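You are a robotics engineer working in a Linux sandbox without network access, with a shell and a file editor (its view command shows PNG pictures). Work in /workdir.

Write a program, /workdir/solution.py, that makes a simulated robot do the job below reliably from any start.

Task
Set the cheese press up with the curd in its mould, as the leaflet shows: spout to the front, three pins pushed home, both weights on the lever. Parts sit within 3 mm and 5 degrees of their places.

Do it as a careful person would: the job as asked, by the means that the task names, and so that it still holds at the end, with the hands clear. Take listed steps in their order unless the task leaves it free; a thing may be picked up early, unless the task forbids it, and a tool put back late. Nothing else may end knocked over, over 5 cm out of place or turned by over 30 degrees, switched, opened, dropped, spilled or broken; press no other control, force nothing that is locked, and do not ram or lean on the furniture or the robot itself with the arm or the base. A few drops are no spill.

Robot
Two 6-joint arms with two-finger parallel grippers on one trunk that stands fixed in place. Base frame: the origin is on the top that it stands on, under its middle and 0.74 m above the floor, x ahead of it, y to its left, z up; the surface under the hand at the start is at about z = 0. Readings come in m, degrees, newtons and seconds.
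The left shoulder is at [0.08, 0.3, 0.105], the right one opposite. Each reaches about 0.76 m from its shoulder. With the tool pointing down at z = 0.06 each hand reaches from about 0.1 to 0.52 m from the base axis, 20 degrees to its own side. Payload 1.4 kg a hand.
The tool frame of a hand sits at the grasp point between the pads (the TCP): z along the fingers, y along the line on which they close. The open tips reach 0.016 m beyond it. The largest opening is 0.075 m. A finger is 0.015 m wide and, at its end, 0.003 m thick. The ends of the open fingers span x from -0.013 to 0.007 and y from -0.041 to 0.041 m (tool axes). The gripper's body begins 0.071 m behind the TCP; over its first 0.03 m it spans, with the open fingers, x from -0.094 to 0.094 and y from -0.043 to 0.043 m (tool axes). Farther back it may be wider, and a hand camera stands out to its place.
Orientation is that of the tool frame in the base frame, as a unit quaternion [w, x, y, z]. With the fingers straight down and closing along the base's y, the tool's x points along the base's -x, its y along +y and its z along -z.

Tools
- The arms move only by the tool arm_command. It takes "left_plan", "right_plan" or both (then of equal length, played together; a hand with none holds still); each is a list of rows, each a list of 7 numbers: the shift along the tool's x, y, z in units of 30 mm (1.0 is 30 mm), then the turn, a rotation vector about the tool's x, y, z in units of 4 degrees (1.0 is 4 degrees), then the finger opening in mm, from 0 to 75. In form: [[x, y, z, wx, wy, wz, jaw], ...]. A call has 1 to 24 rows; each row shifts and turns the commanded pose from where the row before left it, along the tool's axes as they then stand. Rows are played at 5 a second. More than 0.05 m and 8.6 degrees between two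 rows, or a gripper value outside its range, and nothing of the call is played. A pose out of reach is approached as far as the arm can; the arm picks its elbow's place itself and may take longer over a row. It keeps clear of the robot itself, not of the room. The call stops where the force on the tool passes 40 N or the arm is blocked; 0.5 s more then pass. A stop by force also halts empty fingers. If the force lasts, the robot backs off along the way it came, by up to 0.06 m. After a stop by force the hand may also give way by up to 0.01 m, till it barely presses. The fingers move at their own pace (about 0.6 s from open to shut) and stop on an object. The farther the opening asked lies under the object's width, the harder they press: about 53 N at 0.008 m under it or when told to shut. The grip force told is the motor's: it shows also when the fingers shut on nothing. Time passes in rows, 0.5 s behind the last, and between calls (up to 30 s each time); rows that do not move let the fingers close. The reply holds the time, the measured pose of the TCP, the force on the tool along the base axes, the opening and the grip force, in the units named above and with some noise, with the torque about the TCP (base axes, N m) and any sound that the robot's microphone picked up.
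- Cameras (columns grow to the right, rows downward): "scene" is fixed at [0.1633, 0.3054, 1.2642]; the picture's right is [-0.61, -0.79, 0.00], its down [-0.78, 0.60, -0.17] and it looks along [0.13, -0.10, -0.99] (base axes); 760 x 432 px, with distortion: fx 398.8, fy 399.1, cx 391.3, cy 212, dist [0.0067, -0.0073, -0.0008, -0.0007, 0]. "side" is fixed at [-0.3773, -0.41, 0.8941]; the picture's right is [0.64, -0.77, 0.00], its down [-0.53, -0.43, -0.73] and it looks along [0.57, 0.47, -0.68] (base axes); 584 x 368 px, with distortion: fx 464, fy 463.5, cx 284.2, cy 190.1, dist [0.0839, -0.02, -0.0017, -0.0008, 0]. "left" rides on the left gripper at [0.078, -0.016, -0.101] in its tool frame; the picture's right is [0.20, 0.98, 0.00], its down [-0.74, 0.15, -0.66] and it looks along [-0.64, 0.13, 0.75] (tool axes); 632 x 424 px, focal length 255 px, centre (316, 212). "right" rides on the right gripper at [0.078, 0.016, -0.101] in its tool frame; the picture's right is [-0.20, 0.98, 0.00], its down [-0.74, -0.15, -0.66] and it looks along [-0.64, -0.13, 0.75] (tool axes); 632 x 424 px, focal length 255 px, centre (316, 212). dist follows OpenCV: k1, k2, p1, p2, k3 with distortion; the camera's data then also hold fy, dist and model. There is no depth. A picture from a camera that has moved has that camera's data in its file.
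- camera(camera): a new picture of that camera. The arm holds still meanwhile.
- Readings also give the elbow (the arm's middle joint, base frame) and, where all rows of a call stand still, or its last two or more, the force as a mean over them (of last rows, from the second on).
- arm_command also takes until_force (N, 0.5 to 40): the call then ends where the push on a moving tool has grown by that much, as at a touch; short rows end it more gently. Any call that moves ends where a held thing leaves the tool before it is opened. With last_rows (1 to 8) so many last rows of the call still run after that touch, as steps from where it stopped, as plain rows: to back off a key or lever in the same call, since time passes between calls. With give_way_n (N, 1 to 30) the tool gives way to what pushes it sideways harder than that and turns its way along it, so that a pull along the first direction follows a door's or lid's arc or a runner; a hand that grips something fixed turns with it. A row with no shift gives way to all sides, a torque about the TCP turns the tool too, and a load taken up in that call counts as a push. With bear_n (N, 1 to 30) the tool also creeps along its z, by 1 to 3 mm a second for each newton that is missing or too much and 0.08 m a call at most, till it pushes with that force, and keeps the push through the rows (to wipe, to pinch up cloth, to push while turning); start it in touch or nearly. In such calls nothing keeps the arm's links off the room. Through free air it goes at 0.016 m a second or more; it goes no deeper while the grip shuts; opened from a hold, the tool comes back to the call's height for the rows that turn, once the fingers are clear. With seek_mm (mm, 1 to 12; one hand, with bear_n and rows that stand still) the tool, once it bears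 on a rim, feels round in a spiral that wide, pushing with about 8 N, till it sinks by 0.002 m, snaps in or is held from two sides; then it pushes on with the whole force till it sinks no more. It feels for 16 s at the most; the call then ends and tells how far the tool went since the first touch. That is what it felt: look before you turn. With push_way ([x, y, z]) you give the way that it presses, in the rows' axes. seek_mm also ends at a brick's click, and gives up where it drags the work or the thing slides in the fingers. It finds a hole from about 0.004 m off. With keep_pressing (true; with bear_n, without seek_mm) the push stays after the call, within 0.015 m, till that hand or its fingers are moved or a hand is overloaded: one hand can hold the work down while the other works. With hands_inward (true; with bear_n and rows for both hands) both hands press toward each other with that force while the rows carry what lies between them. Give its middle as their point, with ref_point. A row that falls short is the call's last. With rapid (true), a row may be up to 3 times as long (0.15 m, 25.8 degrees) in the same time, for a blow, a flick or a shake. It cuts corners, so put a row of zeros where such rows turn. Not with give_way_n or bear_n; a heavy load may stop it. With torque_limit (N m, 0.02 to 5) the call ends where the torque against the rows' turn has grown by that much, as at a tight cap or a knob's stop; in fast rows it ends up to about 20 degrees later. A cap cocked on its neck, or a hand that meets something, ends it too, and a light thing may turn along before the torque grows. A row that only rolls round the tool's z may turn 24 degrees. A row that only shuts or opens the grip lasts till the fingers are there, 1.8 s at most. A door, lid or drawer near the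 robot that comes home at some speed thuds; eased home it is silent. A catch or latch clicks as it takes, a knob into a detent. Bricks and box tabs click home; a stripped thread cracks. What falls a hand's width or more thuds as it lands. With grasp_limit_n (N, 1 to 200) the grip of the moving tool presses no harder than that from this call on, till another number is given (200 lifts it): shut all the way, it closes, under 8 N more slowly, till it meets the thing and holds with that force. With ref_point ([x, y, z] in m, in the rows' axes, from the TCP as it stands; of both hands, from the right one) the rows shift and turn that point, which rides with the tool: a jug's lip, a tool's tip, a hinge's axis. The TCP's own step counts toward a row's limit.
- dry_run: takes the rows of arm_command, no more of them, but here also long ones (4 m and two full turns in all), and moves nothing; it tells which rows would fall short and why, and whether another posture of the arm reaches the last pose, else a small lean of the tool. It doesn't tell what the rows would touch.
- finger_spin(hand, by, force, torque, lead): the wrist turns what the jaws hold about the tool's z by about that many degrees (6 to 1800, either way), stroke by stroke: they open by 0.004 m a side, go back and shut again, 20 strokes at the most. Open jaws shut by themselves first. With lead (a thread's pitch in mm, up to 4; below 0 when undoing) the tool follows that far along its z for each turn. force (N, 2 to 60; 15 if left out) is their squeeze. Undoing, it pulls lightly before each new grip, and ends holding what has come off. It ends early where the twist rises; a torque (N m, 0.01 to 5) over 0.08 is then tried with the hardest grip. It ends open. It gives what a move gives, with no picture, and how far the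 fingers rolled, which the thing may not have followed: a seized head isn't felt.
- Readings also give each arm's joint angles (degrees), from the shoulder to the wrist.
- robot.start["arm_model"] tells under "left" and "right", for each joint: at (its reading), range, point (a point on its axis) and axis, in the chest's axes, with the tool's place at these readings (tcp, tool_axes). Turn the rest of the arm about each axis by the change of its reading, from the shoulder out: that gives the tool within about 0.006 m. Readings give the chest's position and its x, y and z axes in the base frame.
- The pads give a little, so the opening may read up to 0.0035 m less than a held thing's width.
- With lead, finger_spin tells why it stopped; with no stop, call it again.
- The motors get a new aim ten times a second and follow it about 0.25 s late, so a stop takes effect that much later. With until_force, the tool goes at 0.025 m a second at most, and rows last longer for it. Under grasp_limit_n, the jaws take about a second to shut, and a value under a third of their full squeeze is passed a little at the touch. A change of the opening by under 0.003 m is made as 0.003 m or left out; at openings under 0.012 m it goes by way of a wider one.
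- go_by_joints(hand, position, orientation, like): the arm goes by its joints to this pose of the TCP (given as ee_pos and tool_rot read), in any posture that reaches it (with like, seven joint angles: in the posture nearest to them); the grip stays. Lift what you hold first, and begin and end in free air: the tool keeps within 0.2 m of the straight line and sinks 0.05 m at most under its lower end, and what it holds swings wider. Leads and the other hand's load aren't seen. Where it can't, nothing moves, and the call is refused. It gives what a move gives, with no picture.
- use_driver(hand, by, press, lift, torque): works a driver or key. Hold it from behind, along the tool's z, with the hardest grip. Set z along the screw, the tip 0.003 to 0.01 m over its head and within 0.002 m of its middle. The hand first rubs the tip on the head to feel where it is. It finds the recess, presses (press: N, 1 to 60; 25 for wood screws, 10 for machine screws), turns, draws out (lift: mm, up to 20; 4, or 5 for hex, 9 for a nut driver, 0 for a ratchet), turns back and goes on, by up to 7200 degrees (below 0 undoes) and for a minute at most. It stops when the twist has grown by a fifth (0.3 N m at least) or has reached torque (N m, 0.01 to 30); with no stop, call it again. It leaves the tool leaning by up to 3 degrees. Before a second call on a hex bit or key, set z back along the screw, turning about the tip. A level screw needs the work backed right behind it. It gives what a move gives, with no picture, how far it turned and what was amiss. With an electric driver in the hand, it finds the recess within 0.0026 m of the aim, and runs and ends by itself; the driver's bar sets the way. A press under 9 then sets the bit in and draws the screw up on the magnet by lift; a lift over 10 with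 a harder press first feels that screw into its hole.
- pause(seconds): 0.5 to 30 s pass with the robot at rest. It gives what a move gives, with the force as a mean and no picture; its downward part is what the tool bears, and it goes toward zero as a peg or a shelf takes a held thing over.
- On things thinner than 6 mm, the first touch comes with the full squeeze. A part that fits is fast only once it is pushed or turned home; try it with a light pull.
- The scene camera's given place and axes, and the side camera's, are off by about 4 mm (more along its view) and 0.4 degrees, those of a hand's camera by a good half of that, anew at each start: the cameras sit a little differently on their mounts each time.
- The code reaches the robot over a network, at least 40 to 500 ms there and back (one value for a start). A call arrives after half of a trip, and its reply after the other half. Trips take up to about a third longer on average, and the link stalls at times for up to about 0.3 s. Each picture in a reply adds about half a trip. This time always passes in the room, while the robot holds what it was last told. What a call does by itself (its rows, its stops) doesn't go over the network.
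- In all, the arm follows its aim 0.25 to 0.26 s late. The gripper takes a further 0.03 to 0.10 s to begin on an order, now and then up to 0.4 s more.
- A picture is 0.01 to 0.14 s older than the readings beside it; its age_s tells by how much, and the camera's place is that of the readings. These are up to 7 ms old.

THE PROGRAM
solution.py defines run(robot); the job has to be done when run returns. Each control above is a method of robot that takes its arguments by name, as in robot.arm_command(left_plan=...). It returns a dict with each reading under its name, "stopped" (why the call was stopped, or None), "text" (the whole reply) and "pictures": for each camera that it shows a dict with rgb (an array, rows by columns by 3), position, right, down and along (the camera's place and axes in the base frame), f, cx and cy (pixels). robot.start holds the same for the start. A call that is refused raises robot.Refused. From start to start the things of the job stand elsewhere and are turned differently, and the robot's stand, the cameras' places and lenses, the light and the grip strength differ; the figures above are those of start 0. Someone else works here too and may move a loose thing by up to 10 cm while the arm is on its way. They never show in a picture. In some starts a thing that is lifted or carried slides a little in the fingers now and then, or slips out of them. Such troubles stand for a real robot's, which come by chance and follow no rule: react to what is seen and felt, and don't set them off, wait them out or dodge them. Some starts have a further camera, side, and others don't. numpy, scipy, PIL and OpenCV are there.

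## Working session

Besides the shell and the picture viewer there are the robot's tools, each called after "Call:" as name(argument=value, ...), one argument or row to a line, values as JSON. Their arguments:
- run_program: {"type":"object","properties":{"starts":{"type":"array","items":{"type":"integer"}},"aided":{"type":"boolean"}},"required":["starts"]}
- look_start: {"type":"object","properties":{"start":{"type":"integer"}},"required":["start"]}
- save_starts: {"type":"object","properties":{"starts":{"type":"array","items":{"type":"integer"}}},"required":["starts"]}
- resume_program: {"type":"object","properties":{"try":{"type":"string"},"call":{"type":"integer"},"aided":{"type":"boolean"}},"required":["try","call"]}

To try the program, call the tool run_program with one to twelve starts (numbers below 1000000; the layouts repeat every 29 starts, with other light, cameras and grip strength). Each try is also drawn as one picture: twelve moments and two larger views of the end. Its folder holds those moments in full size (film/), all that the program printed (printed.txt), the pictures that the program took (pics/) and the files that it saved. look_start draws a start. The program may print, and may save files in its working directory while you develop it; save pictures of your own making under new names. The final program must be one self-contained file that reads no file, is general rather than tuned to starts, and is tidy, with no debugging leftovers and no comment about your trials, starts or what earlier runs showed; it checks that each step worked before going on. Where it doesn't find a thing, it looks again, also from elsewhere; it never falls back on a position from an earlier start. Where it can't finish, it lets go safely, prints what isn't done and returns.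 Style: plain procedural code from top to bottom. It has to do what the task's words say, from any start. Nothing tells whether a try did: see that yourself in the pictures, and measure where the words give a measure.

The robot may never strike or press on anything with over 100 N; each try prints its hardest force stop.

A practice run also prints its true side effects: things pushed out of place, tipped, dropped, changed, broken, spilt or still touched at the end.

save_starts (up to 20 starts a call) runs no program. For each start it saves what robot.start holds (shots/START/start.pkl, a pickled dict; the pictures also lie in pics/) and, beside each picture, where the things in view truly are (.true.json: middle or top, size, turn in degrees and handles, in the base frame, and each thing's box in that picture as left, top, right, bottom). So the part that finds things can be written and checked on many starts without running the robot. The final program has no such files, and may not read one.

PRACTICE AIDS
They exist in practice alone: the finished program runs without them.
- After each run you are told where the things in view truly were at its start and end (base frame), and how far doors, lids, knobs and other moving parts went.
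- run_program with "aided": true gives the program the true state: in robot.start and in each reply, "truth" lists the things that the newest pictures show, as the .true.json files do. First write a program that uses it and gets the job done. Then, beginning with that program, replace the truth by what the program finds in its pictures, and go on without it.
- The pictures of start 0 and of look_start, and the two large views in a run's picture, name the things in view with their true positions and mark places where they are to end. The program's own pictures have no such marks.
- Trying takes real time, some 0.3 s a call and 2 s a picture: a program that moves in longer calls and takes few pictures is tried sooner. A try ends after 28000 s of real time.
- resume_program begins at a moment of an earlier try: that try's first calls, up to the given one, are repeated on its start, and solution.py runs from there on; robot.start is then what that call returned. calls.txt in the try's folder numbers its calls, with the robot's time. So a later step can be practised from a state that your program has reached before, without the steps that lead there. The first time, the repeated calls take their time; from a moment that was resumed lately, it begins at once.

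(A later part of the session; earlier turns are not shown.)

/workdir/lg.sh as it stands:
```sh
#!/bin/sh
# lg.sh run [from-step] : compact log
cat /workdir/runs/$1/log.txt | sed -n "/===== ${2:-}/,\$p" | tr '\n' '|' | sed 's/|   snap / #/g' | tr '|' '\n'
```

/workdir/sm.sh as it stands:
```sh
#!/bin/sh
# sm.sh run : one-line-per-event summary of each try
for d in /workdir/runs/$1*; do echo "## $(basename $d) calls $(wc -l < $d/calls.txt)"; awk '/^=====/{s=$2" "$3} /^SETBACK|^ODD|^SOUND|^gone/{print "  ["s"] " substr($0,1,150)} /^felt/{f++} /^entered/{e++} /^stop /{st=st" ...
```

```bash
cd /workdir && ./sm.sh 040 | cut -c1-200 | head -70
```

```text
## 040_start118 calls 747
      1   [mould ] SETBACK the mould is not where it was seen
      1   entered 15 felt 1 stops:  beam 
The cheese press is set up.
## 040_start132 calls 942
      1   [follower ] ODD call 262 right 3.20 0.37 [66.2 38.0 63.9 57.6 88.7 0.4] right joints allow a turn about the tool's z of: [120.0, -120.0] stopped in row 5 (right h
      1   [follower ] SETBACK the follower has slipped out of the fingers
      1   [left pin] ODD call 420 right 1.11 0.18 [51.2 -4.0 133.8 50.7 88.7 -13.3] right joints allow a turn about the tool's z of: [140.0, -110.0] stopped in row 6 (righ
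      1   [left pin] SETBACK the pin is no longer where it was seen
      1   [left pin] SETBACK the pin is not where it was seen
      1   [left pin] SETBACK the pin is no longer where it was seen
      1   [left pin] SETBACK the left pin is not in its seat
      1   [right pin] SETBACK the right pin is not in its seat
      1   entered 15 felt 3 stops:  left pin
The cheese press is set up.
## 040_start141 calls 990
      1   [lever pin] SOUND bout the tool's z of: [170.0, -80.0]
      1   [lever pin] SETBACK the lever pin is not in its seat
      1   [lever pin] ODD call 756 left 3.61 1.26 [55.7 -11.2 145.1 32.2 115.2 -117.3] left hand out of reach, approached as far as the arm can: row 2 (row 2: joint 6 at it
      1   [lever pin] SETBACK the lever has shifted in its fork
      1   [lever pin] ODD call 799 left 6.56 0.89 [21.3 -14.6 144.0 26.4 92.6 12.3] left joints allow a turn about the tool's z of: [140.0, -110.0] stopped in row 5 (left h
      1   entered 15 felt 5 stops:  lever pin lever pin
The cheese press is set up.
## 040_start142 calls 703
      1   [right pin] SETBACK the pin is not where it was seen
      1   entered 14 felt  stops: 
The cheese press is set up.
## 040_start143 calls 749
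      1   [curd ] gone curd
      1   [second weight] SETBACK the fingers did not close on the weight as meant
      1   [second weight] SETBACK the weight is not where it was seen
      1   entered 15 felt  stops: 
The cheese press is set up.
## 040_start144 calls 743
      1   [mould ] SETBACK the mould is not where it was seen
      1   [second weight] ODD call 684 right 2.81 0.53 [-5.6 -13.1 140.0 39.4 90.2 -2.4] right joints allow a turn about the tool's z of: [130.0, -120.0] stopped in row 5 (righ
      1   entered 14 felt 2 stops:  second weight
The cheese press is set up.
```

View /workdir/runs/040_start141/film.png

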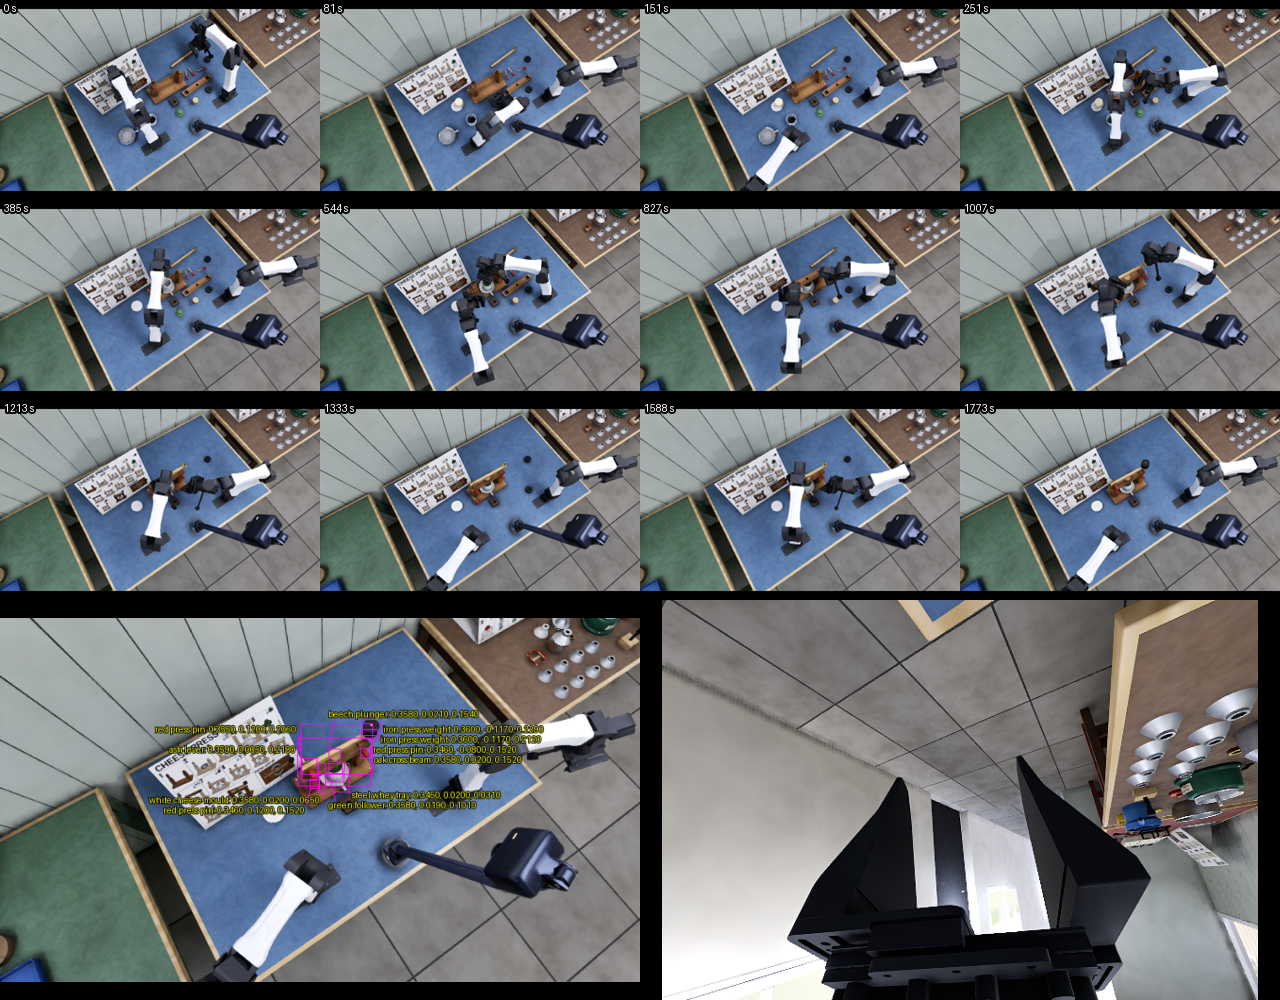

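```bash
cd /workdir && ./lg.sh 040_start141 "lever pin" | cut -c1-170 | head -90
```

```text
===== lever pin
call 572
grip pin right 0.62 True 10.00 [-25.1 0.0 11.3]
travel left 28.00 2 108 0
travel right 28.00 10 37 3
found 0.88 99 [-2.4 0.9 -0.5 -0.1 -0.0 -1.0] E[-1.0 13.4 -0.6 y0.5] #276
near 0.76 179 [-0.2 0.1 0.9 -0.1 0.0 -0.0] E[-1.2 13.5 0.3 y0.5]
shut 14.90 52.90 [0.5 0.1 -0.2 0.2 -0.0 0.3]
in hand 0.71 74 14.90 [-2.3 0.1 0.8 -0.1 0.2 0.2] E[0.1 13.4 -0.7 y0.4] #277
stop -1.00 0.66 False
travel right 28.00 2 10 1
in hand 0.79 81 14.90 [0.1 -0.1 -0.1 0.0 -0.1 -0.1] E[0.7 12.5 -0.5 y0.5] #278
withdraw 0 [12.7 13.4 18.3 30.8]
grip pin left 0.64 False 35.00 [-33.3 0.0 11.6]
travel right 28.00 2 56 0
travel left 28.00 8 132 0
found 0.95 99 [1.7 0.7 -2.6 -0.0 -0.2 0.2] E[1.5 12.3 -2.6 y0.6] #279
near 0.89 171 [-0.3 0.0 0.3 0.0 -0.1 -0.1] E[1.2 12.4 -2.3 y0.5]
shut 15.00 53.30 [1.2 -0.7 1.4 -0.1 0.3 0.1]
in hand 0.93 55 15.00 [-1.1 0.4 0.5 -0.5 -0.1 -0.1] E[2.6 13.0 -1.7 y0.9] #280
travel left 28.00 7 38 4
sight left 0.96 250 3.57 [0.6 0.7 -0.0 0.0 -0.1 0.3]
in hand 0.82 55 15.00 [0.5 -0.1 -0.7 0.1 0.1 -0.3] E[-2.0 13.6 0.1 y0.5] #281
view from right 120 1.48
travel right 28.00 8 81 0
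sight left 0.97 250 3.53 [-0.3 -0.3 0.0 -0.0 0.0 -0.0]
sight right 0.87 272 3.72 [0.1 -0.5 0.0 0.0 0.1 -0.0]
in hand 0.78 122 15.00 [0.1 0.1 -0.6 0.5 -0.2 0.1] E[-2.0 13.8 0.5 y0.2] #282 #283
pivot 0.94 180 2.15
sight left 0.96 235 3.53 [0.1 0.2 -0.1 -0.0 0.0 0.0]
sight right 0.91 285 3.72 [0.2 -0.3 0.0 0.0 0.0 0.1]
in hand 0.81 124 15.00 [0.2 -0.0 -0.3 0.1 -0.1 -0.2] E[-3.1 13.6 0.4 y0.8] #284 #285
line up 52.60 1.27 1.40
sight left 0.96 241 3.53 [-0.2 -0.2 0.4 -0.0 -0.0 0.0]
sight right 0.90 278 3.72 [0.1 -0.2 -0.0 0.0 -0.0 -0.0]
in hand 0.79 123 14.90 [0.1 0.1 -0.1 0.3 -0.0 -0.1] E[-2.8 13.3 1.0 y0.5] #286 #287
line up 52.29 0.86 0.29
feed 42.29 43.90 0.70 [0.0 0.8 0.1 -0.5 0.1 -0.5] [-0.6 0.1 -0.4] None
feed 41 43.40 1.00 [0.1 1.0 -0.4 -0.5 0.3 -0.8] [-2.8 1.1 -0.1] None
feed 38.60 43.23 1.35 [0.1 1.4 -0.3 -0.6 0.7 -0.9] [-4.3 0.0 0.2] None
feed 36.37 43.05 1.35 [0.2 1.4 -0.2 -0.4 0.9 -1.0] [-5.2 0.9 2.7] None
feed 34.32 42.97 1.87 [0.2 1.7 -0.5 -0.5 1.1 -1.1] [-6.2 -0.2 4.3] None
feed 32.97 43.13 3.35 [0.4 2.0 -1.4 -0.6 1.7 -1.3] [-6.8 0.2 5.0] None
felt 43.13 44.43 1.32 44 [1.5 -0.4 -4.3]
feed 41 43.77 1.81 [0.2 0.6 -0.8 -0.4 0.8 -0.8] [0.6 -0.8 1.2] None
feed 38.23 43.47 2.62 [0.2 0.7 -1.5 -0.2 0.9 -0.9] [-3.0 0.3 -1.6] None
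feed 35.77 43.22 2.79 [0.3 1.0 -1.2 -0.3 1.4 -1.1] [-6.2 0.9 0.1] None
feed 33.55 43.14 3.44 [0.4 1.2 -1.6 -0.4 1.6 -1.1] [-6.4 0.5 4.0] None
sight left 0.96 247 3.52 [0.4 -0.0 -0.5 0.1 -0.1 0.1]
sight right 0.89 281 3.72 [0.2 -0.2 -0.1 -0.0 -0.0 -0.0]
in hand 0.77 107 14.90 [0.4 -0.1 -0.2 -0.1 -1.7 -0.2] E[-3.1 13.5 0.1 y0.5] #288 #289
entered 43.61 1.66
feed 33.61 43.88 2.73 [0.4 1.5 -0.7 -0.7 1.8 -1.2] [-7.6 0.5 3.2] None
felt 43.88 44.88 1.45 44 [-0.5 0.4 -5.5]
feed 34.88 43.76 2.79 [0.3 1.3 -1.0 -0.5 1.6 -1.1] [-4.0 -1.8 4.0] None
feed 32.76 43.60 3.51 [0.4 1.6 -1.3 -0.6 1.9 -1.2] [-6.8 0.2 1.9] None
sight left 0.89 242 3.52 [0.0 0.1 -0.2 0.0 -0.0 -0.0]
sight right 0.91 281 3.72 [0.0 -0.1 -0.0 0.0 -0.0 0.0]
in hand 0.73 102 14.90 [0.2 0.1 0.5 -0.1 -1.0 -0.2] E[-2.9 13.8 0.2 y0.6] #290 #291
pushed 9 43.45 None
feed 33.45 43.29 2.44 [0.4 2.0 -0.4 -0.4 1.7 -1.3] [-6.4 0.0 1.9] None
feed 26.29 43.05 5.83 [0.9 2.4 -1.8 -0.6 3.5 -1.8] [-9.6 -0.2 6.2] None
felt 43.05 43.73 3.35 44 [-1.1 0.2 -5.1]
feed 33.73 43.49 4.68 [0.6 1.9 -2.0 -0.2 2.4 -1.4] [-2.0 -1.5 1.6] None
feed 26.49 42.76 6.51 [0.9 2.9 -2.3 -0.5 3.6 -1.8] [-9.0 0.1 3.2] None
sight left 0.95 288 3.52 [0.5 -0.2 -0.0 0.0 -0.1 0.0]
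sight right 0.87 266 3.72 [0.1 -0.1 0.0 -0.0 0.0 -0.0]
in hand 0.73 111 14.90 [1.2 -0.1 -0.6 0.3 -5.5 0.4] E[-3.0 13.3 0.7 y0.2] #292 #293
pushed 16 43.59 None
feed 33.59 43.82 1.61 [0.4 1.6 0.4 -0.6 1.6 -1.4] [-5.5 -0.1 1.1] None
feed 23.59 43.50 4.92 [1.0 1.9 -0.5 -1.0 3.9 -1.6] [-7.6 -2.0 5.8] None
feed 18.50 43.33 7.73 [1.4 2.6 -1.9 -1.0 5.2 -2.1] [-9.9 -0.5 4.9] None
felt 43.33 43.65 3.84 44 [-3.5 0.6 -5.9]
feed 33.65 43.94 4.40 [0.5 1.2 -1.9 -0.7 2.2 -1.3] [-0.7 -1.0 2.3] None
feed 23.65 42.99 5.72 [1.0 2.1 -1.3 -1.0 3.9 -1.7] [-9.8 -0.2 3.0] None
feed 17.99 42.84 7.45 [1.4 2.4 -1.6 -0.8 5.2 -1.9] [-10.4 0.5 3.2] None
sight left 0.91 323 3.53 [0.9 0.1 0.1 -0.1 -0.1 -0.0]
sight right 0.87 268 3.72 [0.1 -0.1 -0.1 0.0 0.0 -0.0]
in hand 0.76 114 14.90 [1.8 -0.2 -0.2 -0.3 -7.0 0.0] E[-3.5 14.0 0.8 y0.8] #294 #295
pushed 24 43.99 None
feed 33.99 44.89 1.60 [0.5 1.4 0.8 -0.7 2.1 -1.2] [-4.3 0.3 1.9] None
feed 23.99 44.24 3.22 [1.0 1.8 1.1 -1.1 4.0 -1.3] [-9.2 -0.8 4.4] None
feed 13.99 43.75 5.83 [1.8 2.2 1.1 -1.2 6.4 -1.8] [-9.2 -3.5 6.2] None
feed 10.75 43.62 6.84 [2.0 2.2 0.8 -1.3 7.1 -1.9] [-10.4 -0.2 2.8] None
felt 43.62 43.70 3.64 44 [-5.7 -0.8 -5.0]
feed 33.70 44.58 3.09 [0.6 1.2 -0.3 -0.7 2.5 -1.2] [-0.3 -0.6 0.7] None
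feed 23.70 43.68 4.10 [1.1 1.9 0.5 -1.0 4.2 -1.4] [-5.8 -2.9 6.1] None
feed 13.70 43.22 6.30 [1.7 2.2 0.5 -1.3 6.3 -1.8] [-11.4 0.2 2.2] None
feed 10.22 43.18 6.91 [2.0 2.6 0.6 -1.3 6.9 -1.9] [-8.8 -3.7 5.6] None
sight left 0.89 342 3.55 [0.6 -0.0 -0.4 -0.0 -0.1 0.0]
```

```bash
cd /workdir && cat s/k_seat.py
```

```text
# ---------------------------------------------------------------- setting a part in its seat

def look_at_base(job, step, arms, lasting):
    """A picture from each hand measures its arm against the press and against the part that is to be met; gives the views."""
    looks = [(arm, hand_view(job, arm)) for arm in arms]
    views = [view for arm, view in looks if sight(job, arm, view, lasting=lasting and arm is arms[0]) or arm is arms[0] or step['onto']]
    if step['onto']:
        base = job['parts'][step['onto']]
        fit, T = measure(job, base, views, *play_of(base))
        log('onto', fit['share'], fit['count'], offset(T, base['T']) * SHOW, verr(base, T))
        for view in views: snap(job, view, [(base, T)])
        if fit['share'] > 0.5:
            base['T'] = T
        for arm, view in looks * (len(arms) > 1):
            sight_part(job, arm, view, base)
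    return views


def look_at_seat(job, arm, step, pushing=False):
    """Measures the seat and the part in the hand. Where the other hand watches, its picture counts too."""
    views = look_at_base(job, step, [arm] + [other(job, arm)] * job['watched'], not pushing)
    look_in_hand(job, arm, views)
    return views


def check_pivot(job, views, within):
    """The lever lies loose until its pin is in. If its hole is out of line with those of the fork, it has to be set again."""
    lever = job['parts']['lever']
    pivot = MM * np.array([0, PIVOT_Y, PIVOT_Z])
    fit, T = measure(job, lever, views, loose((1, 4, 1), (1, 0.5, 0.5)), (24, 10, 4, 3), place(lever['T'], pivot))
    aside = place(inv(job['press']['T']) @ T, pivot)[1] / MM - POST_Y
    log('pivot', fit['share'], fit['count'], aside)
    if fit['share'] > 0.7 and fit['count'] > 60 and abs(aside) > within:
        job['parts'].pop('lever').update(T=T, state='loose')
        raise Setback('the lever has shifted in its fork')


def play_of(part):
    """How a seated part can still move, as arguments of measure."""
    if part['kind'] == 'lever':
        return loose(1.5, (1, 0.7, 0.7)), (7, 4, 3), place(part['T'], MM * np.array([0, PIVOT_Y, PIVOT_Z]))
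    return loose((1, 1, 0.3), (0.1, 0.1, 0.5)), (7, 4, 3)


def seat_errors(job, arm, step):
    return off_way(job, step, pose_of(job, arm['holds']))


def tool_goal(job, arm, step, mm):
    return along(job, step, mm) @ arm['turn'] @ inv(arm['grip'])


def check_strain(job, arm, step, reply):
    """Only a pin needs a firm push. Any other part that takes one has met something."""
    if step['kind'] != 'pin' and (np.linalg.norm(arm['force']) > 25 or 'limit' in (reply['stopped'] or '')):
        setback = failure(arm, 'the %s has met something on its way' % step['name'])
        back_out(job, arm, step)
        raise setback


def aim_at(job, arm, step, mm, step_length=0.004, aside=(0, 0, 0)):
    """Moves the aim to where a free part would stand so far before its seat."""
    goal = joints_for(arm, at(*aside) @ tool_goal(job, arm, step, mm)) + arm['slack']
    if np.isnan(goal).any():
        raise failure(arm, 'the seat of the %s is out of reach' % step['name'])
    return play(job, arm, paced(arm['hand'], np.array([arm['aim'], goal]), step_length))


def lead_error(job, arm, step):
    """How far (mm) the held part is off its way, mainly at the end that goes in first."""
    P = pose_of(job, arm['holds'])
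    aside = off_way(job, step, P)[1]
    if step['kind'] not in ('pin', 'lever'):
        return aside
    tip, matters = ((39, 0, 0), (0, 1, 1)) if step['kind'] == 'pin' else ((0, PIVOT_Y, 5), (1, 0.6, 0))
    return max(np.linalg.norm((place(P, MM * np.array(tip)) - place(along(job, step, 0), MM * np.array(tip))) * matters) / MM, aside / 3)


def line_up(job, arm, step, mm, within, tries=4):
    """Corrects and looks until the part is seen to stand in line with its seat. Play in the joints shows only in pictures."""
    for _ in range(tries):
        if seat_errors(job, arm, step)[1] > 16:
            raise Setback('the %s has shifted in the fingers' % step['name'])
        for _ in range(4):
            check_strain(job, arm, step, glide(job, arm, tool_goal(job, arm, step, mm)))
            if lead_error(job, arm, step) < 0.7 * within and abs(seat_errors(job, arm, step)[0] - mm) < 1:
                break
        look_at_seat(job, arm, step)
        log('line up', *seat_errors(job, arm, step), lead_error(job, arm, step))
        if lead_error(job, arm, step) < within:
            break
    arm['slack'] = arm['aim'] - joints_for(arm, tool_goal(job, arm, step, seat_errors(job, arm, step)[0]))


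def feed(job, arm, step, end, lead):
    """Moves the part on its way until it is so many millimetres before the seat, or the aim has the given lead on it."""
    depth = mark = seat_errors(job, arm, step)[0]
    for _ in range(24):
        mark = max(mark - 10, end) if mark > end else mark - max(depth - end, 1)
        mark = max(mark, depth - max(lead, 10 * (mark >= end)) - 1)
        reply = aim_at(job, arm, step, mark)
        depth, off = seat_errors(job, arm, step)
        log('feed', mark, depth, off, offset(tool(arm), tool_goal(job, arm, step, depth)) * SHOW, arm['force'], reply['stopped'])
        check_strain(job, arm, step, reply)
        if depth < end + 0.8 or reply['stopped'] or depth - mark > lead or np.linalg.norm(arm['force']) > 28 or (off > 5 and gentle(arm)):
            break
    return depth


def feel_around(job, arm, step, lead):
    """Keeps a part that is stuck pressed on, while the aim circles ever wider round the way until the part slips in.
    The lever has a slot to find, so it only sways."""
    stuck, way = seat_errors(job, arm, step)[0], step['way']
    across = np.cross(way, (0, 1, 0)) if step['kind'] != 'lever' else np.array([1.0, 0, 0])
    angles, radii = np.radians(np.arange(48) * 30.0), np.linspace(2, 7, 48)
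    shifts = radii[:, None] * (np.outer(np.cos(angles), -across) + np.outer(np.sin(angles), (0, step['kind'] != 'lever', 0)))
    goals = joints_for(arm, pose(shifts * MM) @ tool_goal(job, arm, step, stuck - lead)) + arm['slack']
    for rows in np.split(goals, 12):
        if np.isnan(rows).any() or play(job, arm, rows)['stopped'] or seat_errors(job, arm, step)[0] < stuck - 2.2:
            break
    log('felt', stuck, *seat_errors(job, arm, step), np.flatnonzero((goals == rows[0]).all(1))[0], arm['force'])


def enter(job, arm, step, entry):
    """Gets the part through an opening on its way."""
    firm = step['kind'] in ('pin', 'plunger', 'beam', 'lever')
    inside = max(entry - (9 if firm else 7), step['stop'] - 1)
    for attempt in range(4):
        line_up(job, arm, step, entry + 2.5, {'tray': 1.3, 'pin': 0.9}.get(step['kind'], 0.7) * 0.85 ** attempt)
        if feed(job, arm, step, inside, step['lead']) > inside + 2 and firm:
            feel_around(job, arm, step, 0.5 * step['lead'] + 1.5)
            feed(job, arm, step, inside, step['lead'])
        views = look_at_seat(job, arm, step, True)
        depth, aside = seat_errors(job, arm, step)
        log('entered', depth, aside)
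        if depth < (entry + inside) / 2 and (aside < 4 or not gentle(arm)):
            return
        aim_at(job, arm, step, entry + 4)
        if step['through'] and attempt:
            check_pivot(job, views, 2)
    raise failure(arm, 'the %s does not go in' % step['name'])


def push_home(job, arm, step):
    """Presses a pin in ever harder until it is seen to be home."""
    for lead, near in ((9, 0.8), (16, 2), (24, 2.5), (32, 2.5)):
        if feed(job, arm, step, -3, lead) > 4:
            feel_around(job, arm, step, 0.7 * lead)
            feed(job, arm, step, -3, lead)
        look_at_seat(job, arm, step, True)
        depth = seat_errors(job, arm, step)[0]
        log('pushed', lead, depth, job['sound'])
        if depth < near or np.linalg.norm(arm['force']) > 28:
            return


def straighten_lever(job, arm, step):
    """The lever can swing a little in its fork. A weight that is still in the hand pushes its peg back into line."""
    for extra in (1.5, 2.5, 3.5, 4.5):
        look_at_seat(job, arm, step, True)
        askew = place(inv(job['press']['T']), seat_of(job, step)[:3, 3])[0] / MM
        log('askew', askew)
        if abs(askew) < 1.1:
            return
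        aim_at(job, arm, step, step['stop'], 0.002, (-askew - extra * np.sign(askew), 0, 0))
    look_at_seat(job, arm, step, True)


def watch(job, arm, step):
    """Takes the other hand to where it sees the held part meet its seat."""
    thing = arm['holds']
    ahead = arm_blocks(dict(arm, q=joints_for(arm, tool_goal(job, arm, step, step['stop']))))
    job['watched'] = view_from(job, other(job, arm), step, thing, ahead)


def insert(job, arm, step):
    """Moves the held part from before its seat into it."""
    look_at_seat(job, arm, step)
    watch(job, arm, step)
    views = look_at_seat(job, arm, step)
    if step['through'] and job['watched']:
        check_pivot(job, views, 5)
    entries = [entry for entry in step['entries'] if entry - 7 < seat_errors(job, arm, step)[0]]
    for entry in entries:
        if entry != entries[0]:
            feed(job, arm, step, entry + 4, step['lead'])
        enter(job, arm, step, entry)
    if step['kind'] == 'pin':
        push_home(job, arm, step)
    elif step['kind'] == 'lever':
        feed(job, arm, step, 5, step['lead'])
        line_up(job, arm, step, 3, 0.7)
        feed(job, arm, step, -0.5, 2)
        return
    elif step['kind'] == 'weight':
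        feed(job, arm, step, step['stop'], step['lead'])
        straighten_lever(job, arm, step)
    else:
        if not entries:
            line_up(job, arm, step, seat_errors(job, arm, step)[0] + 1.5, 1.5, 2)
        feed(job, arm, step, step['stop'] - (step['stop'] == 0), step['lead'])
    aim_at(job, arm, step, seat_errors(job, arm, step)[0] - 3 * (step['kind'] == 'pin'))


def set_part(job, arm, step):
    thing, P = arm['holds'], pose_of(job, arm['holds'])
    job['watched'], arm['slack'] = False, arm['aim'] - arm['q']
    if on_its_way(job, step, P):
        arm['turn'] = nearest_turn(job, step, P)
    else:
        arm['turn'] = seat_turn(job, arm, step)[1]
        park(job, other(job, arm))
        travel(job, arm, joints_for(arm, tool_goal(job, arm, step, hover(step))))
    insert(job, arm, step)
    look_at_seat(job, arm, step, True)
    log('release', *seat_errors(job, arm, step))
    let_go(job, arm)
    return [arm] + [other(job, arm)] * job['watched']


def back_out(job, arm, step):
    """Draws a held part back out of the way to its seat."""
    P = pose_of(job, arm['holds'])
    if on_its_way(job, step, P):
        glide(job, arm, pose(job['press']['T'][:3, :3] @ step['way'] * (hover(step) + 10 - off_way(job, step, P)[0]) * MM) @ tool(arm), 0.006)


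def misfit(job, step, P):
    """By how many millimetres and degrees a part at P is out of its seat."""
    K, seat = KINDS[step['kind']], seat_of(job, step) @ nearest_turn(job, step, P)
    middle = K['balls'][:, :3].mean(0)
    angle = apart(P, seat)[1] if len(K['turns']) < 3 else np.degrees(np.arccos(min(P[:3, 2] @ seat[:3, 2], 1)))
    return np.linalg.norm(place(P, middle) - place(seat, middle)) / MM, angle


def yellowness(view, mould, radii, height):
    """How yellow the picture is on some rings of the mould, as far as they show."""
    X = place(mould['T'], MM * np.vstack([circle(48) * r + height * UP for r in radii]))
    uv = pixels(view, place(inv(view['T']), X[~hidden(view['T'][:3, 3], X, shifted(KINDS['mould']['shape'], mould['T'])['solids'] + view['arms'])]))
    u, v = uv[((uv >= 0) & (uv < view['size'])).all(1)].astype(int).T
    return np.median(view['lab'][v, u, 2] / (view['lab'][v, u, 0] + 16)) if len(u) > 8 else np.nan


def curd_shows(view, mould):
    """Whether the curd's colour shows in the mould, and whether it does so only well below the mouth."""
    outside, mouth, inside = (yellowness(view, mould, *rings) for rings in (((33.5,), 66), ((29,), 72), ((6, 14, 22), 58)))
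    log('sunk', outside, mouth, inside)
    return inside - outside > 0.07, inside - outside > 0.07 and mouth < (inside + outside) / 2


def find_in_seat(job, step, thing, arms):
    """The pose at which these hands see a part in its seat or on the way to it, or None.
    It is taken to be guided by its seat, unless the pictures show much more of it somewhere else."""
    views, middle = look_at_base(job, step, arms, True), KINDS[step['kind']]['balls'][:, :3].mean(0)
    if step['kind'] == 'curd':
        there, sunk = np.any([curd_shows(view, job['parts']['mould']) for view in views], 0)
        if sunk or not there:
            return seat_of(job, step) if sunk else None
    along_way = np.abs(step['way'])
    guided = loose(0.7 + 1.8 * along_way, 0.7 + (7 if step['kind'] == 'pin' else 1) * along_way)
    tries, found = [(0, guided, 1.15), (0, loose(2.5, 2), 1)] + [(depth, loose(2.5, 6), 0.95) for depth in np.arange(7, step['entries'][0] + 4, 7)], []
    for depth, basis, favour in tries:
        start = pose(step['way'] * depth * MM) @ seat_of(job, step)
        fit, T = measure(job, thing, views, basis, (12, 5, 3), place(start, middle), start)
        found.append((favour * fit['share'] * (fit['count'] >= 12 and fit['whole'] and on_its_way(job, step, T)), T))
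        if max(share for share, _ in found) > 0.9:
            break
    share, T = max(found, key=lambda f: f[0])
    log('seated', step['name'], np.array([f[0] for f in found[:4]]) * 100, *misfit(job, step, T), verr(thing, T))
    for view in views: snap(job, view, [(thing, T)])
    return T if share > 0.55 else None
```

```bash
cd /workdir && ./lg.sh 040_start141 "lever pin" | sed -n '91,400p' | grep -v "^sight\|^feed\|^travel" | cut -c1-150 | head -70; grep -n "LEAFLET = " -A22 s/c_parts.py | cut -c1-220; grep -h "^pivot" runs/03[69]_*/log.txt runs/040_*/log.txt | awk '{printf "%s ",$4}'
```

```text
in hand 0.71 112 15.00 [0.6 0.2 1.0 -0.3 -1.1 -1.0] E[-3.4 14.0 -2.4 y1.6] #296 #297
pushed 32 44.02 None
in hand 0.75 119 14.90 [0.3 -0.1 -0.6 0.0 -0.3 0.3] E[-3.8 14.2 -1.1 y1.1] #298 #299
release 44.34 3.70
SOUND bout the tool's z of: [170.0, -80.0]
chest position: [0.0002, 0.0, 0.1049]
chest axes: [[1.0, 0.0, 0.0], [0.0, 1.0, 0.0], [0.0, 0.0, 1.0]]
heard: thud
withdraw 133 [12.3 11.7 17.3 29.1]
seated lever pin [0.0 0.0 0.0 0.0] 41.01 10.65 E[-33.5 16.2 52.9 y11.4] #300 #301
view from left 120 2.22
seated lever pin [0.0 0.0 0.0 0.0] 1.65 2.43 E[5.9 13.8 53.3 y1.5] #302
SETBACK the lever pin is not in its seat
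search pin [0.0] 
search pin [0.0] 
search pin [12.3] [744.4 -584.6 8.0]
search pin [0.0] 
search pin [75.7] [317.7 156.0 29.7]
grip pin left 0.22 True 30.00 [-32.5 0.0 11.4]
found 0.90 93 [1.2 -0.6 -0.2 -0.5 -0.2 -1.1] E[-2.0 13.4 -0.5 y-87.2] #303
near 0.86 90 [-0.5 -0.9 0.7 -0.1 -0.1 -0.1] E[-2.5 12.5 0.1 y-87.3]
ODD call 756 left 3.61 1.26 [55.7 -11.2 145.1 32.2 115.2 -117.3] left hand out of reach, approached as far as the arm can: row 2 (row 2: joint 6 at it
shut 14.90 53.40 [0.5 0.4 2.7 -0.0 -0.2 0.3]
in hand 0.78 67 14.90 [1.8 0.3 -0.1 -0.1 0.2 -0.3] E[-3.2 12.1 0.9 y-6.2] #304
stop -1.00 0.65 False
in hand 0.86 74 14.90 [-0.1 -0.1 0.4 -0.1 0.1 0.1] E[-4.3 12.4 -0.2 y-52.2] #305
withdraw 91 [12.9 13.8 18.1 29.5]
grip pin left 0.64 False 25.00 [-31.6 0.0 12.0]
found 0.89 97 [-0.7 3.6 -2.1 1.4 -0.4 -0.2] E[-5.2 16.3 -2.1 y-89.1] #306
near 0.83 170 [0.1 -0.3 0.2 -0.3 -0.3 0.1] E[-5.0 16.1 -1.9 y-89.1]
shut 15.00 53.00 [0.2 0.5 0.0 -0.2 -0.1 0.2]
in hand 0.88 66 15.00 [-0.9 0.9 -0.6 -0.1 -0.0 0.3] E[-4.2 15.9 -1.6 y-5.3] #307
in hand 0.76 58 15.00 [0.6 -0.1 -0.7 -0.1 -0.1 -0.1] E[-0.5 14.1 -1.2 y81.7] #308
view from right 120 1.40
in hand 0.73 124 15.00 [0.9 -0.5 -2.8 -0.0 1.0 -0.1] E[-2.8 13.1 0.7 y80.8] #309 #310
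pivot 0.91 161 8.29
SETBACK the lever has shifted in its fork
in hand 0.77 57 15.00 [0.3 0.0 0.4 -0.1 -0.2 -0.0] E[-2.9 13.2 0.3 y80.9] #311
aside 1.00 0.48
in hand 0.91 67 15.00 [-0.3 0.1 0.2 -0.1 0.6 0.0] E[-2.9 13.9 0.1 y71.9] #312
ODD call 799 left 6.56 0.89 [21.3 -14.6 144.0 26.4 92.6 12.3] left joints allow a turn about the tool's z of: [140.0, -110.0] stopped in row 5 (left h
withdraw 2 [9.2 9.9 13.4 21.7]
grip lever right 0.92 False 50.00 [-0.0 -38.4 18.6]
found 0.86 76 [-2.5 -0.4 -0.4 0.1 1.7 -0.1] E[-2.1 19.0 0.1 y0.9] #313
near 0.50 140 [0.0 -3.0 -0.1 0.3 0.0 0.1] E[-2.0 15.9 -0.0 y1.0]
shut 13.30 52.70 [-0.4 -0.3 -1.2 0.1 -0.0 0.1]
in hand 0.79 137 13.30 [-0.5 0.0 -2.4 0.0 -0.0 0.1] E[-1.5 13.6 1.3 y1.1] #314
in hand 0.80 136 13.30 [0.0 -0.0 -0.0 -0.0 0.0 0.0] E[-1.3 13.4 1.1 y1.2] #315
view from left 120 1.31
in hand 0.67 203 13.20 [0.9 -0.4 1.2 0.1 -0.2 -0.1] E[-0.8 14.6 -0.2 y1.2] #316 #317
in hand 0.78 255 13.20 [-0.3 -0.0 -0.9 -0.2 0.6 0.5] E[-0.7 13.0 0.3 y1.2] #318 #319
line up 2.02 1.77 0.97
in hand 0.78 244 13.20 [-0.1 0.0 0.0 -0.1 -0.0 -0.1] E[-1.1 13.4 0.4 y0.8] #320 #321
line up 1.63 1.51 0.63
in hand 0.78 241 13.20 [-0.0 0.0 -0.1 -0.1 -0.0 0.0] E[-0.9 13.2 0.5 y0.9] #322 #323
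release -0.26 1.99
withdraw 0 [11.5 12.3 14.5 25.9]
seated lever [86.6 82.2 76.9 39.2] 1.15 0.61 E[-2.0 13.4 0.6 y1.1] #324 #325
grip pin left 0.64 False 30.00 [-32.5 0.0 11.9]
found 0.97 102 [0.4 -1.2 -1.7 1.1 -1.5 0.4] E[-1.7 12.9 -1.7 y-89.4] #326
near 0.86 176 [-1.8 0.3 1.5 0.7 0.4 -0.2] E[-3.5 13.3 -0.2 y-89.5]
shut 15.10 53.50 [0.8 1.0 -0.1 0.0 -0.0 0.0]
in hand 0.90 56 15.10 [-0.9 0.4 0.3 0.1 0.3 0.3] E[-2.9 13.4 0.1 y-3.8] #327
in hand 0.86 55 15.10 [0.4 -0.1 -0.6 -0.1 0.1 -0.3] E[-2.3 13.6 -0.1 y36.0] #328
view from right 120 1.50
in hand 0.82 121 15.10 [0.4 0.0 -0.6 0.2 0.0 -0.2] E[-3.2 13.7 0.5 y43.2] #329 #330
pivot 0.91 182 -0.92
in hand 0.77 123 15.10 [-0.1 -0.0 -0.0 0.2 -0.1 -0.2] E[-2.9 13.7 0.8 y0.7] #331 #332
line up 53.37 0.27 0.33
in hand 0.82 110 15.10 [-0.0 0.1 0.2 0.1 -0.1 -0.0] E[-3.2 13.2 1.1 y4.6] #333 #334
136:LEAFLET = [
137-    leaflet_step('tray', 'tray', at(0, 0, BASE_TOP), (9,)),
138-    leaflet_step('mould', 'mould', at(0, 0, 4), (4.6,), onto='tray'),
139-    leaflet_step('curd', 'curd', at(0, 0, 0), (78, 62), onto='mould', stop=45),
140-    leaflet_step('follower', 'follower', at(0, 0, 58), (20,), onto='mould', stop=2),
141-    leaflet_step('beam', 'beam', at(0, 0, SHOULDER), (85, 33)),
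142-    leaflet_step('left pin', 'pin', at(-11.8, POST_Y, LOW_HOLE - SHOULDER), (50.5,), FRONT, 'beam', lead=9),
143-    leaflet_step('right pin', 'pin', at(-11.8, -POST_Y, LOW_HOLE - SHOULDER), (50.5,), FRONT, 'beam', lead=9),
144-    leaflet_step('plunger', 'plunger', at(0, 0, -22), (46,), onto='beam', stop=1.5),
145-    leaflet_step('lever', 'lever', at(0, POST_Y - PIVOT_Y, HIGH_HOLE - PIVOT_Z), (32.5,), lead=5),
146-    leaflet_step('lever pin', 'pin', at(-1.6, POST_Y, HIGH_HOLE), (50,), FRONT, lead=9, through='lever'),
147-    leaflet_step('first weight', 'weight', at(0, PEG_Y, PEG_SEAT), (41,), onto='lever', stop=1.5),
148-    leaflet_step('second weight', 'weight', at(0, PEG_Y, PEG_SEAT + 17), (24,), onto='lever', stop=1.5),
149-]
150-
151-
0.11 0.85 0.33 -0.25 -1.02 -1.50 -0.09 -1.19 0.31 -0.84 0.51 -0.60 0.89 -0.19 1.71 0.55 0.00 0.51 -0.04 1.44 -0.76 0.02 -0.15 0.92 2.15 8.29 -0.92 0.00 0.54 0.43 
```

```bash
cd /workdir && for f in runs/03[3-9]_*/log.txt runs/040_*/log.txt; do awk -v F=$(basename $(dirname $f)) '/^=====/{st=$2" "$3} /^pushed/{s=s" "$2":"$3; if($3>4)b=1} /^(release|SETBACK)/{ if(b)print F,st,s,"->",$1,$2; s="";b=0}' $f; done; ./lg.sh 040_start132 "left pin" | grep -v "^sight\|^travel" | cut -c1-130 | tail -42 | head -30
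```

```text
036_start4 left pin  9:4.04 16:7.22 24:8.39 32:14.07 -> release 10.48
037_start28 left pin  9:3.17 16:4.33 24:6.68 32:8.01 -> release 5.85
040_start132 left pin  9:1.08 16:3.56 24:6.82 32:8.13 -> release 5.85
040_start141 lever pin  9:43.45 16:43.59 24:43.99 32:44.02 -> release 44.34
in hand 0.71 86 50.80 [0.0 -0.2 -0.0 -0.1 -0.1 0.1] E[6.0 2.8 0.2] #409 #410
release 3.10 1.33
withdraw 2 [13.3 13.8 18.8 30.8]
onto 0.81 189 [-0.2 -0.9 -0.8 0.8 0.3 0.1] E[5.1 2.8 1.5 y0.5] #411 #412
seated first weight [100.8] 0.80 0.91 E[5.7 2.4 1.0] #413 #414
===== second weight
call 890
grip weight right 0.64 False 30.00 [-3.9 -3.9 19.9]
found 1.00 103 [-1.3 1.6 -0.3 -0.1 -0.0 -0.0] E[7.0 1.1 -1.3] #415
near 0.68 140 [-0.3 0.2 0.4 0.1 -0.0 -0.0] E[6.7 1.3 -0.9]
shut 50.60 49.90 [0.4 -0.4 -0.1 0.3 0.1 -0.1]
in hand 0.72 67 50.60 [-1.7 0.3 0.5 0.1 0.1 -0.1] E[8.4 1.1 -0.0] #416
onto 0.91 131 [-0.2 -0.2 0.6 -0.1 -0.1 0.0] E[4.8 2.6 2.1 y0.5] #417
in hand 0.83 77 50.60 [0.1 0.0 -0.1 -0.2 -0.0 0.1] E[7.6 3.5 -0.4] #418
view from left 120 1.98
onto 0.86 163 [0.7 1.8 -0.2 0.0 -0.3 -0.2] E[5.4 4.4 2.0 y0.3] #419 #420
in hand 0.64 103 50.60 [2.2 0.0 -2.1 -0.2 -0.4 0.1] E[4.7 2.0 0.9] #421 #422
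onto 0.90 160 [-0.1 -0.2 -0.1 0.0 0.0 0.0] E[5.3 4.1 1.9 y0.4] #423 #424
in hand 0.68 113 50.60 [0.4 0.1 -0.5 0.0 0.0 -0.0] E[5.0 2.6 0.9] #425 #426
line up 25.85 0.83 0.83
onto 0.88 164 [0.1 -0.2 -0.0 0.0 0.0 -0.0] E[5.4 3.9 1.9 y0.3] #427 #428
in hand 0.65 109 50.60 [-0.1 -0.0 0.1 -0.0 -0.0 0.0] E[4.6 1.6 0.8] #429 #430
line up 26.76 0.48 0.48
feed 17 18.41 0.27 [-0.1 -0.2 -0.0 -0.2 -0.3 0.1] [1.3 0.7 -0.8] None
feed 15.59 16.20 0.54 [0.1 -0.5 -0.0 -0.2 -0.1 0.1] [-0.1 0.7 -0.9] None
onto 0.94 151 [0.1 -0.9 -0.2 0.0 -0.1 0.2] E[5.5 3.1 0.7 y-0.5] #431 #432
in hand 0.61 97 50.60 [-0.0 -0.4 -0.3 -0.1 0.4 0.1] E[4.2 2.0 0.2] #433 #434
entered 16.56 0.48
feed 6.56 6.02 1.08 [-0.9 0.7 0.0 -0.5 0.1 0.2] [1.3 1.0 -0.1] None
feed 1.50 1.52 0.93 [-0.9 0.2 0.0 -0.5 0.2 0.2] [1.2 1.0 -1.8] None
```

```bash
cd /workdir && cat lg.sh; awk '/^===== left pin/{p=1} /^===== right pin/{p=0} p' runs/040_start132/log.txt | grep -v "^sight\|^travel" | cut -c1-140 | awk '/^entered/{q=1} q' | head -40;  awk '/^===== right pin/{p=1} /^===== plunger/{p=0} p' runs/040_start132/log.txt | grep "^pushed\|^release\|^seated\|SETB\|^onto" | cut -c1-140
```

```text
#!/bin/sh
# lg.sh run [from-step] : compact log
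cat /workdir/runs/$1/log.txt | sed -n "/===== ${2:-}/,\$p" | tr '\n' '|' | sed 's/|   snap / #/g' | tr '|' '\n'
entered 42.89 1.50
feed 32.89 34.89 1.51 [0.0 1.4 -0.0 -0.1 0.1 0.1] [-1.1 0.2 -2.5] None
feed 23.89 26.20 1.79 [0.0 1.6 -0.1 -0.3 0.2 0.2] [-1.8 0.0 -1.8] None
feed 15.20 18.17 1.96 [0.1 1.7 -0.3 -0.3 0.3 0.2] [-1.7 1.1 -2.3] None
feed 7.17 9.96 1.71 [0.0 1.6 -0.5 -0.1 0.1 0.0] [-1.6 0.0 -0.7] None
feed -1.04 1.69 1.79 [0.0 1.5 -0.7 -0.2 0.2 0.0] [-2.0 1.1 -1.7] None
feed -3 1.09 1.90 [0.1 1.7 -0.6 -0.2 0.4 -0.1] [-5.3 -0.3 -0.7] None
feed -7.09 0.99 2.89 [0.2 2.3 -0.2 -0.0 1.2 0.1] [-13.5 2.3 -4.2] None
feed -9.01 1.32 3.07 [0.3 2.6 -0.1 -0.1 1.5 -0.1] [-13.9 0.9 -1.7] None
onto 0.88 344 [-0.2 0.8 -0.1 0.1 0.0 0.3] E[6.2 3.5 0.2 y0.2]
   snap 225
   snap 226
in hand 0.59 51 15.10 [-0.5 0.5 0.4 -0.1 -0.3 -0.0] E[7.0 4.6 1.1 y0.7]
   snap 227
   snap 228
pushed 9 1.08 None
feed -3 1.40 1.22 [0.2 0.5 -0.1 -0.3 0.9 -0.6] [-1.4 0.2 2.0] None
feed -7.40 1.65 1.83 [0.3 1.2 -0.2 -0.3 1.4 -0.7] [-9.0 0.8 1.8] None
feed -12.06 1.84 2.78 [0.5 1.6 0.0 -0.2 2.4 -0.7] [-16.4 -0.5 1.2] None
feed -15.16 2.24 3.48 [0.7 2.1 0.1 -0.3 3.0 -0.8] [-21.5 -0.7 2.0] None
onto 0.90 352 [-0.4 -0.0 -0.1 0.0 0.0 0.0] E[6.7 3.5 0.2 y0.2]
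   snap 229
   snap 230
in hand 0.61 59 15.10 [0.9 -0.3 0.0 0.1 -0.2 -0.0] E[6.0 4.2 -0.6 y0.2]
   snap 231
   snap 232
pushed 16 3.56 None
feed -3 3.22 2.28 [0.3 -0.3 -0.3 -0.8 1.3 -0.9] [-1.1 -0.9 1.1] None
feed -9.22 3.45 2.98 [0.5 0.7 -0.3 -0.7 2.3 -1.2] [-10.9 -1.6 5.0] None
feed -15.66 3.92 4.07 [0.8 1.5 -0.1 -0.5 3.5 -1.1] [-24.2 1.7 0.4] None
feed -21.08 4.67 6.51 [1.2 1.4 -1.1 -0.6 4.8 -1.4] [-27.2 0.2 2.2] None
felt 4.67 5.74 2.98 44 [-8.2 -1.8 -0.7]
feed -3 4.25 2.87 [0.4 -0.4 -0.7 -0.7 1.6 -0.8] [0.0 -0.9 4.7] None
feed -10.25 4.03 3.86 [0.6 0.8 -0.8 -0.7 2.7 -1.1] [-12.4 0.3 5.2] None
feed -17.28 5.17 4.93 [1.0 1.5 -0.2 -0.8 4.2 -1.3] [-18.7 -2.1 8.3] None
feed -19.83 5.57 5.62 [1.2 1.7 -0.2 -0.8 4.8 -1.4] [-20.7 -2.1 8.9] None
onto 0.91 368 [-0.1 0.0 -0.2 -0.0 -0.0 0.0] E[6.7 3.5 -0.1 y0.2]
   snap 233
   snap 234
in hand 0.59 58 15.10 [0.7 -0.3 -0.4 0.1 -0.4 -0.2] E[3.7 4.0 0.1 y0.0]
onto 0.91 134 [0.1 0.6 0.3 -0.0 -0.0 0.5] E[5.7 3.1 0.5 y-0.2]
onto 0.85 349 [0.2 0.2 0.0 0.0 -0.0 0.2] E[5.9 3.3 0.5 y-0.0]
onto 0.83 341 [0.1 -0.0 -0.0 0.0 -0.0 -0.0] E[5.9 3.2 0.5 y-0.1]
onto 0.83 317 [0.8 0.3 -0.0 -0.0 -0.0 0.2] E[5.7 2.6 0.5 y0.1]
onto 0.81 286 [0.1 -0.2 -0.1 -0.0 -0.0 -0.1] E[5.8 3.4 0.4 y0.1]
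pushed 9 -0.37 None
onto 0.83 294 [-0.0 0.0 0.0 -0.0 -0.0 -0.0] E[5.8 3.4 0.4 y0.0]
release -0.62 2.50
onto 0.89 363 [-0.0 -0.1 -0.1 -0.0 -0.0 -0.1] E[5.8 3.4 0.3 y-0.1]
seated right pin [93.9] 0.58 10.27 E[6.9 3.5 0.0 y0.8]
onto 0.89 189 [0.2 0.1 -0.1 -0.0 -0.0 0.3] E[6.0 3.5 0.2 y0.2]
seated right pin [105.3] 1.51 11.13 E[6.1 3.3 0.4 y1.4]
SETBACK the right pin is not in its seat
onto 0.92 161 [0.5 -0.6 -0.1 -0.0 -0.0 0.1] E[7.5 3.0 0.0 y0.3]
onto 0.84 263 [-0.3 0.0 0.0 -0.0 0.0 -0.2] E[7.2 3.0 0.1 y0.1]
onto 0.88 281 [0.2 -0.1 -0.0 0.0 0.0 -0.0] E[6.3 2.9 0.0 y0.1]
pushed 9 -0.15 None
onto 0.90 289 [-0.0 -0.1 0.0 0.0 -0.0 0.0] E[6.3 2.8 0.1 y0.1]
release -0.32 1.06
onto 0.91 318 [-0.1 0.1 -0.2 -0.0 -0.0 -0.0] E[6.2 2.9 -0.1 y0.0]
seated right pin [90.5] 0.52 0.47 E[7.5 2.9 -0.4 y-0.2]
```

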